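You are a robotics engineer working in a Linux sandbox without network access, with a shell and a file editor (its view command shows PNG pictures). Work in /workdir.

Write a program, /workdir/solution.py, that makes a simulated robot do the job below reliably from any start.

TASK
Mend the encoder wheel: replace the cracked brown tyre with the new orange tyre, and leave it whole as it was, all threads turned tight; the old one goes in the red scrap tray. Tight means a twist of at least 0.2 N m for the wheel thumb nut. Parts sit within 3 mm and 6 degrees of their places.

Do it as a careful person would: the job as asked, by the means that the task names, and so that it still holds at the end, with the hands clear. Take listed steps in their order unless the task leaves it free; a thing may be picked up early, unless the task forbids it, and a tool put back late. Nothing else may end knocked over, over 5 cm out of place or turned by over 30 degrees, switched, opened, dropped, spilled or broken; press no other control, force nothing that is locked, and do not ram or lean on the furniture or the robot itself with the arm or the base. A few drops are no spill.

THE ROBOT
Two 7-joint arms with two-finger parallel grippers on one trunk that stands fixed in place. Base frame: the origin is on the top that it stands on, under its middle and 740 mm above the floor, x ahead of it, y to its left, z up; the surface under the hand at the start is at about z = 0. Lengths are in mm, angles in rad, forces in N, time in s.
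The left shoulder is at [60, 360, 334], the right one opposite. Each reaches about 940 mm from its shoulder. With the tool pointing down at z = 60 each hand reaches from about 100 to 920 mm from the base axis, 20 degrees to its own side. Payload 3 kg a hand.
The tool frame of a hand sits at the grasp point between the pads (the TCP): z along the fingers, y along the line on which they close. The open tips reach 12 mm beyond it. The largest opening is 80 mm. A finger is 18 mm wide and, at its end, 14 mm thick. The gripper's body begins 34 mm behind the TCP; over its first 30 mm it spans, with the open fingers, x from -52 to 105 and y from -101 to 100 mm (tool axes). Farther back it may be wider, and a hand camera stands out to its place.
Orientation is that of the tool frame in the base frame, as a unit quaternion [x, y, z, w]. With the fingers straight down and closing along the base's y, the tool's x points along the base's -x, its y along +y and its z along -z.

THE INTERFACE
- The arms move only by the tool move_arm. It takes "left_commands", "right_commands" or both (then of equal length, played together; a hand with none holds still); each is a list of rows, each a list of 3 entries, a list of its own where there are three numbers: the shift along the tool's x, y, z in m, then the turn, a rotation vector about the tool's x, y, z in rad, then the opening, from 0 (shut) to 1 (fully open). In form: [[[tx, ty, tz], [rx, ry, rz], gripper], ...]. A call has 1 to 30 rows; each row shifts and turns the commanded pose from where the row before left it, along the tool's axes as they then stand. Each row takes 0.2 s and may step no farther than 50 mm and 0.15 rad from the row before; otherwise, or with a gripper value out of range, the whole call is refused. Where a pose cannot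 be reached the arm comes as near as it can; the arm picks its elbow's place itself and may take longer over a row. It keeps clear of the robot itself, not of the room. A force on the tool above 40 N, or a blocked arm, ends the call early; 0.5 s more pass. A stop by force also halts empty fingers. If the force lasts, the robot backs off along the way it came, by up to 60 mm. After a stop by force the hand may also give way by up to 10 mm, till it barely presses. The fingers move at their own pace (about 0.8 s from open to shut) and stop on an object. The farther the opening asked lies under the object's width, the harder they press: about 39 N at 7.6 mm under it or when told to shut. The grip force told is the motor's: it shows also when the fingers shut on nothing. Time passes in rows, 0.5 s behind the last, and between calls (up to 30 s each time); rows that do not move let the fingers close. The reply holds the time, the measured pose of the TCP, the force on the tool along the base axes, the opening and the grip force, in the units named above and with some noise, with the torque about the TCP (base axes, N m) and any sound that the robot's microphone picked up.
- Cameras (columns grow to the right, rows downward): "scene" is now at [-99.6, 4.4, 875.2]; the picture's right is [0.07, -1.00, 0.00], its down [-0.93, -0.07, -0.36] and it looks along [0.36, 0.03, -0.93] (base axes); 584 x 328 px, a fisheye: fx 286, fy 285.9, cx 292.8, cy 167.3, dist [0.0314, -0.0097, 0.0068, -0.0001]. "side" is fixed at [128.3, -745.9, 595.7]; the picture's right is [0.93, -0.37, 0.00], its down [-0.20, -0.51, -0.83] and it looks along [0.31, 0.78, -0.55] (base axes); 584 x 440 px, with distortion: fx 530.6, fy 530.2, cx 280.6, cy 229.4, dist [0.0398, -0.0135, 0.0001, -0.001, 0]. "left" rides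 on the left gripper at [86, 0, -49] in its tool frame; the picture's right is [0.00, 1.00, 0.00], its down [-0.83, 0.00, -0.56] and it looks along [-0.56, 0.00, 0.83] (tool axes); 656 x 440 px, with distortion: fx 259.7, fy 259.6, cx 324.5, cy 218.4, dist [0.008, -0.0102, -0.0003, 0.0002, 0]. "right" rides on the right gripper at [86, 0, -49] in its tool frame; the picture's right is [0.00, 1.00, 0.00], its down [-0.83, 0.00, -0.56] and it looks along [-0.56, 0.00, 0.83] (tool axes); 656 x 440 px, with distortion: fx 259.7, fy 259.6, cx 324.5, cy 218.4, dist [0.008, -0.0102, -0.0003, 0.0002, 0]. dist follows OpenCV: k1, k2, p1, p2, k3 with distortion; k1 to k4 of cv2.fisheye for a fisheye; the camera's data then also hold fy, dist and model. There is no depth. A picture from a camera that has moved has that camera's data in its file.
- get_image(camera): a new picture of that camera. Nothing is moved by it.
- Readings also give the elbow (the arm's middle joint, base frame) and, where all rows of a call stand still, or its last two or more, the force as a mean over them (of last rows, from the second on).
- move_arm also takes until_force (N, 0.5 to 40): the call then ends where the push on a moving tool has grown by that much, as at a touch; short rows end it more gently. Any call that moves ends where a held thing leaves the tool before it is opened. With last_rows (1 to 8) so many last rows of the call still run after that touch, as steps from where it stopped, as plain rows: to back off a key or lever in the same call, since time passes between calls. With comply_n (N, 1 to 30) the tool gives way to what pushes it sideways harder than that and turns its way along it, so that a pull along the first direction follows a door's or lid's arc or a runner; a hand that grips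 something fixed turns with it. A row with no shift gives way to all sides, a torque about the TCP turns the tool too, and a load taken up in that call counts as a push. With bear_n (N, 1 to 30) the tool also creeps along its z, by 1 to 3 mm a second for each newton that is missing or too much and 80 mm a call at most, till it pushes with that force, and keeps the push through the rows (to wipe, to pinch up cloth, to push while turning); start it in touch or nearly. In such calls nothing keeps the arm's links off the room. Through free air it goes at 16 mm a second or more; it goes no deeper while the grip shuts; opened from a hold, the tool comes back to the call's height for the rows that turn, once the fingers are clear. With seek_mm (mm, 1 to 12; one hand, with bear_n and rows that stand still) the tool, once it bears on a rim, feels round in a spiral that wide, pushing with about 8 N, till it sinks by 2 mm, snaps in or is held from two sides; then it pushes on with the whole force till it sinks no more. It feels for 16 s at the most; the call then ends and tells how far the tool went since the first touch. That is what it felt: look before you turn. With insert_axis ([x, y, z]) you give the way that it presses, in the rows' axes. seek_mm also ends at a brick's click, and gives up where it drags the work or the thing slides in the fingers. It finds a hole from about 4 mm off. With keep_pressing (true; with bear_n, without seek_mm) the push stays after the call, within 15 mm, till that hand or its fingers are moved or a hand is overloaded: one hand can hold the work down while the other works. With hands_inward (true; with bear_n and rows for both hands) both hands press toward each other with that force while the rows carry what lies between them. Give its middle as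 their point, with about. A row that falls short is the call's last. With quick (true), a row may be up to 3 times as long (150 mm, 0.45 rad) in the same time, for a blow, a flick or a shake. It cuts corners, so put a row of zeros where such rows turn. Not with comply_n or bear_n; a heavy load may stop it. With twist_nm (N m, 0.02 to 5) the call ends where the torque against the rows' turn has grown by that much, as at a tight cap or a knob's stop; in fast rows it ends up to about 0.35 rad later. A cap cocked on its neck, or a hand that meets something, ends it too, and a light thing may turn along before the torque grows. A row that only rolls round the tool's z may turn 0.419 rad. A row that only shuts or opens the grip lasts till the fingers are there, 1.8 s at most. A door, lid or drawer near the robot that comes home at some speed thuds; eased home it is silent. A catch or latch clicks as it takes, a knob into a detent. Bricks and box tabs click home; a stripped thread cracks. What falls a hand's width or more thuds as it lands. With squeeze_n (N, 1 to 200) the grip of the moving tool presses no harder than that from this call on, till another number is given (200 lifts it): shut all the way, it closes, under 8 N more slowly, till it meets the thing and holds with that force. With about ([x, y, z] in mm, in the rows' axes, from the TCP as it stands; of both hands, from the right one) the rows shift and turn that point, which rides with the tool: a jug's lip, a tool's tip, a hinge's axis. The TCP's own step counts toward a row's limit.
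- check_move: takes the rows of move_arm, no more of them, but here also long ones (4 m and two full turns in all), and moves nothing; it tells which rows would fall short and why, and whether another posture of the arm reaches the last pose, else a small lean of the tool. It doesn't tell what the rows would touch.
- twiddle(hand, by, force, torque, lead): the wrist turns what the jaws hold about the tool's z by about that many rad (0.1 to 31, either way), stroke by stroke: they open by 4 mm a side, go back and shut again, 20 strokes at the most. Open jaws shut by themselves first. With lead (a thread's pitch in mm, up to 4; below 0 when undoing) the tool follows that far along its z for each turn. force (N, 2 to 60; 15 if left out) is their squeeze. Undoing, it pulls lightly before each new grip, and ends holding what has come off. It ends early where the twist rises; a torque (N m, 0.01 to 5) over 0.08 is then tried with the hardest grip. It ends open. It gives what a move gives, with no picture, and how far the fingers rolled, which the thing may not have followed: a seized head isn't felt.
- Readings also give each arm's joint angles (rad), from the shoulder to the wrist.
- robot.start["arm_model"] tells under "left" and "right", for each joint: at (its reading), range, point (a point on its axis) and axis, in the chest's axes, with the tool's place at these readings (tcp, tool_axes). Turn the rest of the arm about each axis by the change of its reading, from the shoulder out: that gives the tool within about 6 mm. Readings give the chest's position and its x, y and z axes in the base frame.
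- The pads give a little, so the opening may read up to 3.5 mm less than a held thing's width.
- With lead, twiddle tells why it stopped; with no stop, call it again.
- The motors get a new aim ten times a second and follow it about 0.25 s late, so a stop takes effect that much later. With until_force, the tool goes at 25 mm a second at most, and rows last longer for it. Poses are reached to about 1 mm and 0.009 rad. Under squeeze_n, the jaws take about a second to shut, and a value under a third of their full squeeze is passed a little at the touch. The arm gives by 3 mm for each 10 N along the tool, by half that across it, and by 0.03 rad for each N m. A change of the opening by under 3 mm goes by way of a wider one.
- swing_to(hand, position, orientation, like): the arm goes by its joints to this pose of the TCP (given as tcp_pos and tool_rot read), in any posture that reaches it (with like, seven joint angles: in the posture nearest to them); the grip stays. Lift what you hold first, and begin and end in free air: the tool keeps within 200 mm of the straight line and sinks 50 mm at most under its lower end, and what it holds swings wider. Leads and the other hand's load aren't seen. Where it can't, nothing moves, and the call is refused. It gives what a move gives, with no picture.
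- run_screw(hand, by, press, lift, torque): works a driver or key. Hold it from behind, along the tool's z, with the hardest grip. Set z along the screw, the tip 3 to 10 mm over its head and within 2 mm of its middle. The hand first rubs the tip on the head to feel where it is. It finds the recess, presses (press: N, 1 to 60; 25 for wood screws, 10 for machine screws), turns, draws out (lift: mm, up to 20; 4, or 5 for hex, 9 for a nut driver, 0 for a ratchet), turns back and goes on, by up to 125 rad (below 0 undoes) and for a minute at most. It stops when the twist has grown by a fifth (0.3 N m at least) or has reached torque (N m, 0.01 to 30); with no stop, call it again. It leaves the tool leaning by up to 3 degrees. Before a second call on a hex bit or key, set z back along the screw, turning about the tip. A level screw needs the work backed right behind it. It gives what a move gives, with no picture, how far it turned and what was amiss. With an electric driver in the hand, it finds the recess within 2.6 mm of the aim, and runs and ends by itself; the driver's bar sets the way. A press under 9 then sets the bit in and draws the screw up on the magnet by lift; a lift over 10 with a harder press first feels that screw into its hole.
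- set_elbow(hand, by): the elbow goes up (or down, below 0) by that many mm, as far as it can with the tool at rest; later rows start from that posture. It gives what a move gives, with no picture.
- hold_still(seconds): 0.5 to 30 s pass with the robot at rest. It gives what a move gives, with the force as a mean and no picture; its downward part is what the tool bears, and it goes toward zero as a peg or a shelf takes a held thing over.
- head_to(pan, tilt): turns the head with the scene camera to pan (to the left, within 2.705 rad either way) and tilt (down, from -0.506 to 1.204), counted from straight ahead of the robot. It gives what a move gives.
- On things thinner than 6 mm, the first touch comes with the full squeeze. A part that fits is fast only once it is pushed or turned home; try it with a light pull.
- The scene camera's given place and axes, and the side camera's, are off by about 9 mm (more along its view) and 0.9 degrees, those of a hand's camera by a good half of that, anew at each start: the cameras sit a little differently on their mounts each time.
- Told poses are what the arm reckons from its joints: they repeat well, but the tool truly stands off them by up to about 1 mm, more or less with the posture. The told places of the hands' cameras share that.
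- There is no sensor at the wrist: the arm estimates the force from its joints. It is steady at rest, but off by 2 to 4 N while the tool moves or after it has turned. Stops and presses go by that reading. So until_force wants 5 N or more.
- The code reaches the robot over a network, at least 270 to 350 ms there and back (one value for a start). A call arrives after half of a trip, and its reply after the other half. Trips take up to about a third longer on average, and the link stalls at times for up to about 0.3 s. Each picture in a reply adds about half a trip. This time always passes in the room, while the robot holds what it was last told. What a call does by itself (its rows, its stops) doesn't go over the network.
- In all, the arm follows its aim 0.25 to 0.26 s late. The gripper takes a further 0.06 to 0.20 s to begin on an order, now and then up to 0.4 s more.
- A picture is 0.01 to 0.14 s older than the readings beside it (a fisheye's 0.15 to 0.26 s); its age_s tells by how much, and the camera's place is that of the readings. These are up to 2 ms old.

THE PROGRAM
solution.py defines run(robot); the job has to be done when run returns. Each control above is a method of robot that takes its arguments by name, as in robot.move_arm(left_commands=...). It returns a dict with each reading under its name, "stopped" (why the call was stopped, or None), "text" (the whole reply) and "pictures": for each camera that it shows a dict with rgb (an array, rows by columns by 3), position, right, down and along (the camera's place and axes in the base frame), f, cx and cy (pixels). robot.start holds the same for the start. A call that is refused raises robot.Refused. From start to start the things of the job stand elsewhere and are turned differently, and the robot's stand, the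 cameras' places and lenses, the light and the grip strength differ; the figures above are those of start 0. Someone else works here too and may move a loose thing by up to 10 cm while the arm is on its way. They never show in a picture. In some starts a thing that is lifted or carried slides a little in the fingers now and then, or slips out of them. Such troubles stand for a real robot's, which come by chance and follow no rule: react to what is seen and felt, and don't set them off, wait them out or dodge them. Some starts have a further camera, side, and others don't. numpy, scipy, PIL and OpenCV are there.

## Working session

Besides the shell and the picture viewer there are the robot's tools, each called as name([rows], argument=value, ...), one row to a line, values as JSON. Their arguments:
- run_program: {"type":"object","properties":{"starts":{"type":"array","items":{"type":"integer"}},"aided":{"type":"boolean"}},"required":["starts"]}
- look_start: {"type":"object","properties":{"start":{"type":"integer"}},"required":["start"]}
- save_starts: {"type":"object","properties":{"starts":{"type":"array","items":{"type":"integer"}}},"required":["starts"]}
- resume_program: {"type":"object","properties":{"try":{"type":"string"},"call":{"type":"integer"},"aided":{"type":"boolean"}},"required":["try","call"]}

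Start 0 reads:
clock: 0.0
left_tcp_pos: [553.4, 79.5, 319.8]
left_tool_rot: [0.001, 1.0, 0.001, -0.001]
left_contact_force: [0.0, 0.0, 0.0]
left_torque: [0.0, 0.0, 0.0]
left_gripper_width: 80.1
left_grip_force: 0.1
left_joint angles: [0.452, 0.072, 0.066, 2.011, -0.005, 1.059, 0.52]
left_elbow: [152.1, 309.0, 643.3]
right_tcp_pos: [458.6, -315.2, 307.9]
right_tool_rot: [0.0, 1.0, 0.0, 0.0]
right_contact_force: [0.0, 0.0, 0.0]
right_torque: [0.0, 0.0, 0.0]
right_gripper_width: 80.1
right_grip_force: 0.1
right_joint angles: [0.047, -0.421, 0.061, 2.569, 0.03, 0.991, 0.089]
right_elbow: [6.0, -357.1, 656.0]
chest position: [0.0, -0.1, 334.0]
chest axes: [[1.0, 0.0, 0.0], [0.0, 1.0, 0.0], [0.0, 0.0, 1.0]]
head pan, tilt: [0.072, 1.201]
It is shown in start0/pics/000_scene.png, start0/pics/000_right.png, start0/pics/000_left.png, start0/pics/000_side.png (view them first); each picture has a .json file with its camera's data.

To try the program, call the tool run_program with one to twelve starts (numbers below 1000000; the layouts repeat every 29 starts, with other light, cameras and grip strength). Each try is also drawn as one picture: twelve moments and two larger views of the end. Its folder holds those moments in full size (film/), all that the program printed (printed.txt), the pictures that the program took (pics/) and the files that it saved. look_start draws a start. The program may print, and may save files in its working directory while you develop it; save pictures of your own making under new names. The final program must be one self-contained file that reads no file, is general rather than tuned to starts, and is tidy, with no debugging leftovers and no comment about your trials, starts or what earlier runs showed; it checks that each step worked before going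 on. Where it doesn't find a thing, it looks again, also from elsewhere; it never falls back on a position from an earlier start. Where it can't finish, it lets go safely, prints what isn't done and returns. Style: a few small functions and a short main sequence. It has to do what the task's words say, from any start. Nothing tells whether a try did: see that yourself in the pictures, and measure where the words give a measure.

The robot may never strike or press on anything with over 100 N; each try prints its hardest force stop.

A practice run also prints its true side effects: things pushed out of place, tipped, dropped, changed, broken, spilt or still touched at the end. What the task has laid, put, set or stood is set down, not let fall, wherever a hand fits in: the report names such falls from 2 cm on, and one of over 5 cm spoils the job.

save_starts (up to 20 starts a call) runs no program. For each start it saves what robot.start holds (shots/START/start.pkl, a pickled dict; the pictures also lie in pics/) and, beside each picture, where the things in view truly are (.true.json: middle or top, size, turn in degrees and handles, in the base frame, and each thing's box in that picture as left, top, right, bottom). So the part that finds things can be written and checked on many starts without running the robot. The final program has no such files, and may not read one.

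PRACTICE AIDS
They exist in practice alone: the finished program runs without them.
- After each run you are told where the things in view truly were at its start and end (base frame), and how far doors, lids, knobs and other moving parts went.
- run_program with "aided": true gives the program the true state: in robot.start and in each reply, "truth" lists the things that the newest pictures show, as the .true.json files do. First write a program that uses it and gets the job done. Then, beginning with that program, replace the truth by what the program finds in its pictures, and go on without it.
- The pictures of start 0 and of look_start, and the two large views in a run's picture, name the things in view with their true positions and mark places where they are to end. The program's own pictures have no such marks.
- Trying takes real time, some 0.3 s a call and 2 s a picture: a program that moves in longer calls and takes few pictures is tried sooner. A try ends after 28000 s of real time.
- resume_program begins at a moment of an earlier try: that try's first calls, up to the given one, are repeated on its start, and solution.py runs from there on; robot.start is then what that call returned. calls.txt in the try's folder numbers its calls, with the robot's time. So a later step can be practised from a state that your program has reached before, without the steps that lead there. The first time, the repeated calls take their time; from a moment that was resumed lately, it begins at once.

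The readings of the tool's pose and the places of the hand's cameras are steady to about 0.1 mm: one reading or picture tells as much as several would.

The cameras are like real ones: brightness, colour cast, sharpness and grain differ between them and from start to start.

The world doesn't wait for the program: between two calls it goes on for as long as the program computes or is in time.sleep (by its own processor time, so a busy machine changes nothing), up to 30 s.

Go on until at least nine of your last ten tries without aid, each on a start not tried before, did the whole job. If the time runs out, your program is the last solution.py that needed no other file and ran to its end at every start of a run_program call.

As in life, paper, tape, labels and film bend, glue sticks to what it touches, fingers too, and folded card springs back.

```bash
cd /workdir; ls -laR . | head -50; cat start0/pics/*.json; nproc; free -g
```

```text
.:
total 16
drwxr-xr-x  4 agent agent 4096 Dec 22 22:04 .
drwxr-xr-x 22 root  root  4096 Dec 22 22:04 ..
drwxr-xr-x  2 agent agent 4096 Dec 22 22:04 pics
drwxr-xr-x  3 agent agent 4096 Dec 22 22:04 start0

./pics:
total 8
drwxr-xr-x 2 agent agent 4096 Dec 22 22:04 .
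drwxr-xr-x 4 agent agent 4096 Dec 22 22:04 ..

./start0:
total 12
drwxr-xr-x 3 agent agent 4096 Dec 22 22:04 .
drwxr-xr-x 4 agent agent 4096 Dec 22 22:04 ..
drwxr-xr-x 2 agent agent 4096 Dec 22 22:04 pics

./start0/pics:
total 1320
drwxr-xr-x 2 agent agent   4096 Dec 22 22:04 .
drwxr-xr-x 3 agent agent   4096 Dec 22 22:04 ..
-rw-r--r-- 1 agent agent    268 Jan  1  1970 000_left.json
-rw-r--r-- 1 agent agent 343811 Jan  1  1970 000_left.png
-rw-r--r-- 1 agent agent    271 Jan  1  1970 000_right.json
-rw-r--r-- 1 agent agent 372978 Jan  1  1970 000_right.png
-rw-r--r-- 1 agent agent    269 Jan  1  1970 000_scene.json
-rw-r--r-- 1 agent agent 282586 Jan  1  1970 000_scene.png
-rw-r--r-- 1 agent agent    274 Jan  1  1970 000_side.json
-rw-r--r-- 1 agent agent 321519 Jan  1  1970 000_side.png
{"position": [468.4, 79.1, 368.4], "right": [0.0016, 1.0, 0.002], "down": [0.8277, -0.0024, 0.5612], "along": [0.5612, 0.0007, -0.8277], "f": 259.7, "cx": 324.5, "cy": 218.4, "fy": 259.6, "dist": [0.008, -0.0102, -0.0003, 0.0002, 0], "model": "radial", "age_s": 0.041}{"position": [373.1, -315.1, 356.5], "right": [0.0003, 1.0, 0.0005], "down": [0.8271, -0.0006, 0.5621], "along": [0.5621, 0.0002, -0.8271], "f": 259.7, "cx": 324.5, "cy": 218.4, "fy": 259.6, "dist": [0.008, -0.0102, -0.0003, 0.0002, 0], "model": "radial", "age_s": 0.026}{"position": [-99.6, 4.4, 875.2], "right": [0.0723, -0.9974, 0.0], "down": [-0.9296, -0.0674, -0.3624], "along": [0.3614, 0.0262, -0.932], "f": 286.0, "cx": 292.8, "cy": 167.3, "fy": 285.9, "dist": [0.0314, -0.0097, 0.0068, -0.0001], "model": "fisheye", "age_s": 0.193}{"position": [128.3, -745.9, 595.7], "right": [0.9305, -0.3662, 0.0], "down": [-0.2022, -0.5138, -0.8338], "along": [0.3053, 0.7759, -0.5521], "f": 530.6, "cx": 280.6, "cy": 229.4, "fy": 530.2,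 "dist": [0.0398, -0.0135, 0.0001, -0.001, 0], "model": "radial", "age_s": 0.051}2
               total        used        free      shared  buff/cache   available
Mem:               3           0           3           0           0           3
Swap:              0           0           0
```

View /workdir/start0/pics/000_scene.png

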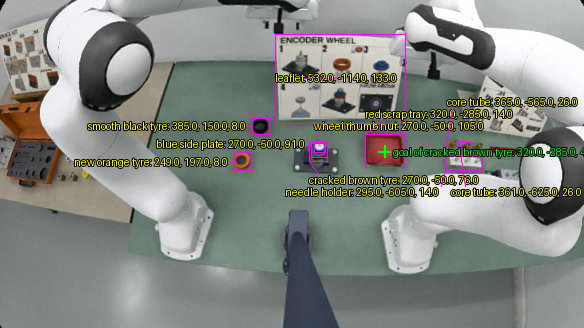

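View /workdir/start0/pics/000_right.png

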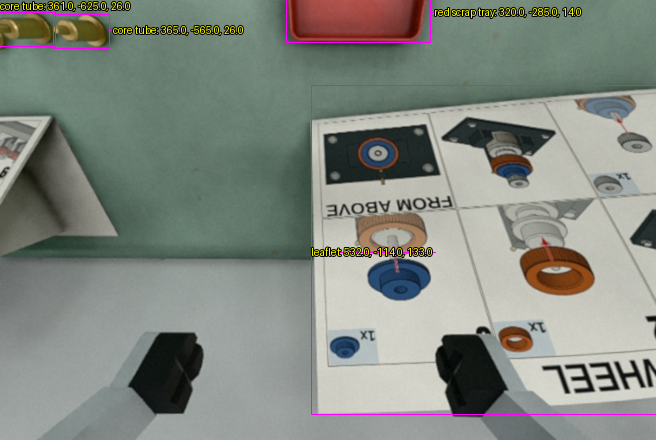

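View /workdir/start0/pics/000_left.png

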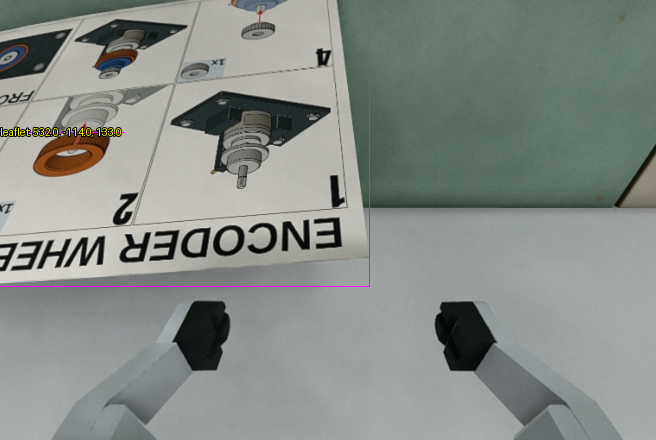

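View /workdir/start0/pics/000_side.png

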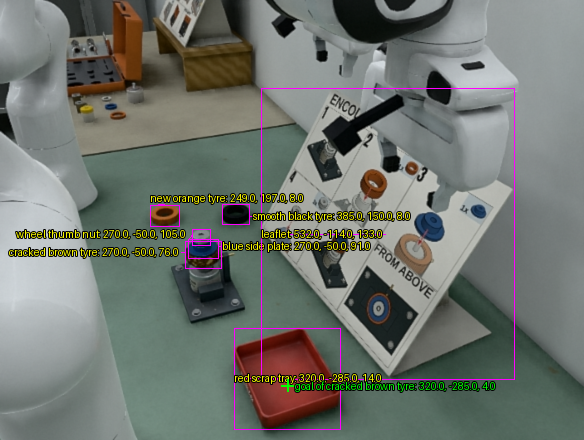

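save_starts(starts=[0,1,2,3,4,5,6,7,8,9,10,11,12,13,14,15,16,17,18,19])

```text
shots/0: start.pkl, pics/000_scene.true.json, pics/000_right.true.json, pics/000_left.true.json, pics/000_side.true.json
shots/1: start.pkl, pics/000_scene.true.json, pics/000_right.true.json, pics/000_left.true.json, pics/000_side.true.json
shots/2: start.pkl, pics/000_scene.true.json, pics/000_right.true.json, pics/000_left.true.json, pics/000_side.true.json
shots/3: start.pkl, pics/000_scene.true.json, pics/000_right.true.json, pics/000_left.true.json, pics/000_side.true.json
shots/4: start.pkl, pics/000_scene.true.json, pics/000_right.true.json, pics/000_left.true.json, pics/000_side.true.json
shots/5: start.pkl, pics/000_scene.true.json, pics/000_right.true.json, pics/000_left.true.json, pics/000_side.true.json
shots/6: start.pkl, pics/000_scene.true.json, pics/000_right.true.json, pics/000_left.true.json, pics/000_side.true.json
shots/7: start.pkl, pics/000_scene.true.json, pics/000_right.true.json, pics/000_left.true.json, pics/000_side.true.json
shots/8: start.pkl, pics/000_scene.true.json, pics/000_right.true.json, pics/000_left.true.json, pics/000_side.true.json
shots/9: start.pkl, pics/000_scene.true.json, pics/000_right.true.json, pics/000_left.true.json, pics/000_side.true.json
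shots/10: start.pkl, pics/000_scene.true.json, pics/000_right.true.json, pics/000_left.true.json, pics/000_side.true.json
shots/11: start.pkl, pics/000_scene.true.json, pics/000_right.true.json, pics/000_left.true.json, pics/000_side.true.json
shots/12: start.pkl, pics/000_scene.true.json, pics/000_right.true.json, pics/000_left.true.json, pics/000_side.true.json
shots/13: start.pkl, pics/000_scene.true.json, pics/000_right.true.json, pics/000_left.true.json, pics/000_side.true.json
shots/14: start.pkl, pics/000_scene.true.json, pics/000_right.true.json, pics/000_left.true.json, pics/000_side.true.json
shots/15: start.pkl, pics/000_scene.true.json, pics/000_right.true.json, pics/000_left.true.json, pics/000_side.true.json
shots/16: start.pkl, pics/000_scene.true.json, pics/000_right.true.json, pics/000_left.true.json, pics/000_side.true.json
shots/17: start.pkl, pics/000_scene.true.json, pics/000_right.true.json, pics/000_left.true.json, pics/000_side.true.json
shots/18: start.pkl, pics/000_scene.true.json, pics/000_right.true.json, pics/000_left.true.json, pics/000_side.true.json
shots/19: start.pkl, pics/000_scene.true.json, pics/000_right.true.json, pics/000_left.true.json, pics/000_side.true.json
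```

```bash
cd /workdir; ls shots/0/pics; cat shots/0/pics/000_scene.true.json; echo; cat shots/0/pics/000_side.true.json; python3 -c "
import pickle
s=pickle.load(open('shots/0/start.pkl','rb'))
for k,v in s.items():
    if k=='pictures':
        for c,p in v.items():
            print(c,{a:(b.shape if a=='rgb' else b) for a,b in p.items()})
    else: print(k,v)
"; python3 -c "import cv2,scipy,numpy,sys;print(cv2.__version__,scipy.__version__,numpy.__version__,sys.version)"
```

```text
000_left.json
000_left.png
000_left.true.json
000_right.json
000_right.png
000_right.true.json
000_scene.json
000_scene.png
000_scene.true.json
000_side.json
000_side.png
000_side.true.json
{"time_s": 0.0, "things": [{"name": "new orange tyre", "centre": [249.0, 197.0, 8.0], "size": [56.0, 56.0, 16.0], "yaw": 84.0, "tilt": 0, "foot_top_z": [0.0, 16.0], "box": [234, 152, 251, 170]}, {"name": "blue side plate", "centre": [270.0, -50.0, 91.0], "size": [48.0, 48.0, 14.0], "yaw": -90.0, "tilt": 0, "foot_top_z": [84.0, 98.0], "box": [311, 143, 327, 157]}, {"name": "wheel thumb nut", "centre": [270.0, -50.0, 105.0], "size": [27.0, 27.0, 15.0], "yaw": -90.0, "tilt": 0, "foot_top_z": [98.0, 113.0], "box": [314, 142, 325, 152]}, {"name": "cracked brown tyre", "centre": [270.0, -50.0, 76.0], "size": [56.0, 56.0, 16.0], "yaw": -90.0, "tilt": 0, "foot_top_z": [68.0, 84.0], "box": [309, 142, 327, 161]}, {"name": "scrap", "top": [320.0, -285.0, 4.0], "size": [124.0, 104.0], "yaw": -90.0}, {"name": "leaflet", "centre": [532.0, -114.0, 133.0], "size": [420.0, 193.0, 265.0], "yaw": -84.0, "tilt": 0, "foot_top_z": [0.0, 265.0], "box": [275, 34, 405, 123]}, {"name": "red scrap tray", "centre": [320.0, -285.0, 14.0], "size": [130.0, 110.0, 28.0], "yaw": -90.0, "tilt": 0, "foot_top_z": [0.0, 28.0], "box": [365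, 134, 404, 167]}, {"name": "smooth black tyre", "centre": [385.0, 150.0, 8.0], "size": [56.0, 56.0, 16.0], "yaw": -90.0, "tilt": 0, "foot_top_z": [0.0, 16.0], "box": [252, 118, 269, 134]}, {"name": "core tube", "centre": [365.0, -565.0, 26.0], "size": [28.0, 28.0, 51.0], "yaw": -90.0, "tilt": 0, "foot_top_z": [0.0, 51.0], "box": [447, 139, 458, 150]}, {"name": "core tube", "centre": [361.0, -625.0, 26.0], "size": [28.0, 28.0, 51.0], "yaw": -90.0, "tilt": 0, "foot_top_z": [0.0, 51.0], "box": [460, 142, 471, 153]}, {"name": "needle holder", "centre": [295.0, -605.0, 14.0], "size": [140.0, 36.0, 28.0], "yaw": -90.0, "tilt": 0, "foot_top_z": [0.0, 28.0], "box": [445, 156, 482, 170]}]}
{"time_s": 0.0, "things": [{"name": "new orange tyre", "centre": [249.0, 197.0, 8.0], "size": [56.0, 56.0, 16.0], "yaw": 84.0, "tilt": 0, "foot_top_z": [0.0, 16.0], "box": [150, 205, 179, 226]}, {"name": "blue side plate", "centre": [270.0, -50.0, 91.0], "size": [48.0, 48.0, 14.0], "yaw": -90.0, "tilt": 0, "foot_top_z": [84.0, 98.0], "box": [188, 239, 218, 258]}, {"name": "wheel thumb nut", "centre": [270.0, -50.0, 105.0], "size": [27.0, 27.0, 15.0], "yaw": -90.0, "tilt": 0, "foot_top_z": [98.0, 113.0], "box": [192, 229, 210, 245]}, {"name": "cracked brown tyre", "centre": [270.0, -50.0, 76.0], "size": [56.0, 56.0, 16.0], "yaw": -90.0, "tilt": 0, "foot_top_z": [68.0, 84.0], "box": [185, 241, 221, 268]}, {"name": "scrap", "top": [320.0, -285.0, 4.0], "size": [124.0, 104.0], "yaw": -90.0}, {"name": "leaflet", "centre": [532.0, -114.0, 133.0], "size": [420.0, 193.0, 265.0], "yaw": -84.0, "tilt": 0, "foot_top_z": [0.0, 265.0], "box": [261, 88, 514, 379]}, {"name": "red scrap tray", "centre": [320.0, -285.0, 14.0], "size": [130.0, 110.0, 28.0], "yaw": -90.0, "tilt": 0, "foot_top_z": [0.0, 28.0], "box":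 [234, 328, 340, 429]}, {"name": "smooth black tyre", "centre": [385.0, 150.0, 8.0], "size": [56.0, 56.0, 16.0], "yaw": -90.0, "tilt": 0, "foot_top_z": [0.0, 16.0], "box": [222, 204, 249, 224]}, {"name": "core tube", "centre": [365.0, -565.0, 26.0], "size": [28.0, 28.0, 51.0], "yaw": -90.0, "tilt": 0, "foot_top_z": [0.0, 51.0]}, {"name": "core tube", "centre": [361.0, -625.0, 26.0], "size": [28.0, 28.0, 51.0], "yaw": -90.0, "tilt": 0, "foot_top_z": [0.0, 51.0]}, {"name": "needle holder", "centre": [295.0, -605.0, 14.0], "size": [140.0, 36.0, 28.0], "yaw": -90.0, "tilt": 0, "foot_top_z": [0.0, 28.0]}]}stopped None
text clock: 0.0
left_tcp_pos: [553.4, 79.5, 319.8]
left_tool_rot: [0.001, 1.0, 0.001, -0.001]
left_contact_force: [0.0, 0.0, 0.0]
left_torque: [0.0, 0.0, 0.0]
left_gripper_width: 80.1
left_grip_force: 0.1
left_joint angles: [0.452, 0.072, 0.066, 2.011, -0.005, 1.059, 0.52]
left_elbow: [152.1, 309.0, 643.3]
right_tcp_pos: [458.6, -315.2, 307.9]
right_tool_rot: [0.0, 1.0, 0.0, 0.0]
right_contact_force: [0.0, 0.0, 0.0]
right_torque: [0.0, 0.0, 0.0]
right_gripper_width: 80.1
right_grip_force: 0.1
right_joint angles: [0.047, -0.421, 0.061, 2.569, 0.03, 0.991, 0.089]
right_elbow: [6.0, -357.1, 656.0]
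chest position: [0.0, -0.1, 334.0]
chest axes: [[1.0, 0.0, 0.0], [0.0, 1.0, 0.0], [0.0, 0.0, 1.0]]
head pan, tilt: [0.072, 1.201]
clock 0.0
left_tcp_pos [553.4, 79.5, 319.8]
left_tool_rot [0.001, 1.0, 0.001, -0.001]
left_contact_force [0.0, 0.0, 0.0]
left_torque [0.0, 0.0, 0.0]
left_gripper_width 80.1
left_grip_force 0.1
left_joint angles [0.452, 0.072, 0.066, 2.011, -0.005, 1.059, 0.52]
left_elbow [152.1, 309.0, 643.3]
right_tcp_pos [458.6, -315.2, 307.9]
right_tool_rot [0.0, 1.0, 0.0, 0.0]
right_contact_force [0.0, 0.0, 0.0]
right_torque [0.0, 0.0, 0.0]
right_gripper_width 80.1
right_grip_force 0.1
right_joint angles [0.047, -0.421, 0.061, 2.569, 0.03, 0.991, 0.089]
right_elbow [6.0, -357.1, 656.0]
chest position [0.0, -0.1, 334.0]
chest axes [[1.0, 0.0, 0.0], [0.0, 1.0, 0.0], [0.0, 0.0, 1.0]]
head pan, tilt [0.072, 1.201]
scene {'position': array([-99.6,   4.4, 875.2]), 'right': array([ 0.0723, -0.9974,  0.    ]), 'down': array([-0.9296, -0.0674, -0.3624]), 'along': array([ 0.3614,  0.0262, -0.932 ]), 'f': 286.0, 'cx': 292.8, 'cy': 167.3, 'fy': 285.9, 'dist': array([ 0.0314, -0.0097,  0.0068, -0.0001]), 'model': 'fisheye', 'age_s': 0.193, 'rgb': (328, 584, 3)}
right {'position': array([ 373.1, -315.1,  356.5]), 'right': array([3.e-04, 1.e+00, 5.e-04]), 'down': array([ 8.271e-01, -6.000e-04,  5.621e-01]), 'along': array([ 5.621e-01,  2.000e-04, -8.271e-01]), 'f': 259.7, 'cx': 324.5, 'cy': 218.4, 'fy': 259.6, 'dist': array([ 0.008 , -0.0102, -0.0003,  0.0002,  0.    ]), 'model': 'radial', 'age_s': 0.026, 'rgb': (440, 656, 3)}
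left {'position': array([468.4,  79.1, 368.4]), 'right': array([0.0016, 1.    , 0.002 ]), 'down': array([ 0.8277, -0.0024,  0.5612]), 'along': array([ 5.612e-01,  7.000e-04, -8.277e-01]), 'f': 259.7, 'cx': 324.5, 'cy': 218.4, 'fy': 259.6, 'dist': array([ 0.008 , -0.0102, -0.0003,  0.0002,  0.    ]), 'model': 'radial', 'age_s': 0.041, 'rgb': (440, 656, 3)}
side {'position': array([ 128.3, -745.9,  595.7]), 'right': array([ 0.9305, -0.3662,  0.    ]), 'down': array([-0.2022, -0.5138, -0.8338]), 'along': array([ 0.3053,  0.7759, -0.5521]), 'f': 530.6, 'cx': 280.6, 'cy': 229.4, 'fy': 530.2, 'dist': array([ 0.0398, -0.0135,  0.0001, -0.001 ,  0.    ]), 'model': 'radial', 'age_s': 0.051, 'rgb': (440, 584, 3)}
arm_model {'left': {'at': [0.45239, 0.07173, 0.06615, 2.01132, -0.00611, 1.06029, 0.51941], 'range': [[-2.86234, 2.86234], [-1.72788, 1.72788], [-2.86234, 2.86234], [0.10472, 3.03687], [-2.86234, 2.86234], [-0.57596, 3.12414], [-3.64774, 2.07694]], 'point': [[60.0, 360.0, 0.0], [60.0, 360.0, 0.0], [80.3, 350.1, 315.2], [151.8, 309.3, 309.3], [477.4, 123.0, 193.1], [477.4, 123.0, 193.1], [553.6, 79.3, 85.9]], 'axis': [[0.0, 0.0, -1.0], [0.437, 0.8994, 0.0], [-0.0644, 0.0313, -0.9974], [0.4954, 0.8686, -0.0047], [-0.7561, 0.4339, 0.49], [0.498, 0.8672, 0.0006], [0.001, -0.0013, 1.0]], 'slides': [False, False, False, False, False, False, False], 'tcp': [553.5, 79.4, -14.1], 'tool_axes': [[-1.0, 0.0019, 0.001], [0.0019, 1.0, 0.0013], [-0.001, 0.0013, -1.0]]}, 'right': {'at': [0.04782, -0.42028, 0.06178, 2.56965, 0.03002, 0.99152, 0.08849], 'range': [[-2.86234, 2.86234], [-1.72788, 1.72788], [-2.86234, 2.86234], [0.10472, 3.03687], [-2.86234, 2.86234], [-0.57596, 3.12414], [-3.64774, 2.07694]], 'point': [[60.0, -360.0, 0.0], [60.0, -360.0, 0.0], [-68.8, -366.2, 288.5], [6.1, -357.5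, 322.1], [371.0, -322.9, 181.0], [371.0, -322.9, 181.0], [458.6, -315.2, 74.0]], 'axis': [[0.0, 0.0, 1.0], [-0.0478, 0.9989, 0.0], [-0.4075, -0.0195, 0.913], [-0.1039, 0.9943, -0.0252], [0.8337, 0.0733, -0.5473], [-0.0876, 0.9962, -0.0001], [0.0001, -0.0001, -1.0]], 'slides': [False, False, False, False, False, False, False], 'tcp': [458.6, -315.2, -26.0], 'tool_axes': [[-1.0, 0.0007, -0.0001], [0.0007, 1.0, -0.0001], [0.0001, -0.0001, -1.0]]}}
4.12.0 1.16.1 2.3.5 3.13.15 (main, Aug  5 2026, 12:25:43) [GCC 15.3.0]
```

save_starts(starts=[20,21,22,23,24,25,26,27,28])

```text
shots/20: start.pkl, pics/000_scene.true.json, pics/000_right.true.json, pics/000_left.true.json, pics/000_side.true.json
shots/21: start.pkl, pics/000_scene.true.json, pics/000_right.true.json, pics/000_left.true.json, pics/000_side.true.json
shots/22: start.pkl, pics/000_scene.true.json, pics/000_right.true.json, pics/000_left.true.json, pics/000_side.true.json
shots/23: start.pkl, pics/000_scene.true.json, pics/000_right.true.json, pics/000_left.true.json, pics/000_side.true.json
shots/24: start.pkl, pics/000_scene.true.json, pics/000_right.true.json, pics/000_left.true.json, pics/000_side.true.json
shots/25: start.pkl, pics/000_scene.true.json, pics/000_right.true.json, pics/000_left.true.json, pics/000_side.true.json
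shots/26: start.pkl, pics/000_scene.true.json, pics/000_right.true.json, pics/000_left.true.json, pics/000_side.true.json
shots/27: start.pkl, pics/000_scene.true.json, pics/000_right.true.json, pics/000_left.true.json, pics/000_side.true.json
shots/28: start.pkl, pics/000_scene.true.json, pics/000_right.true.json, pics/000_left.true.json, pics/000_side.true.json
```

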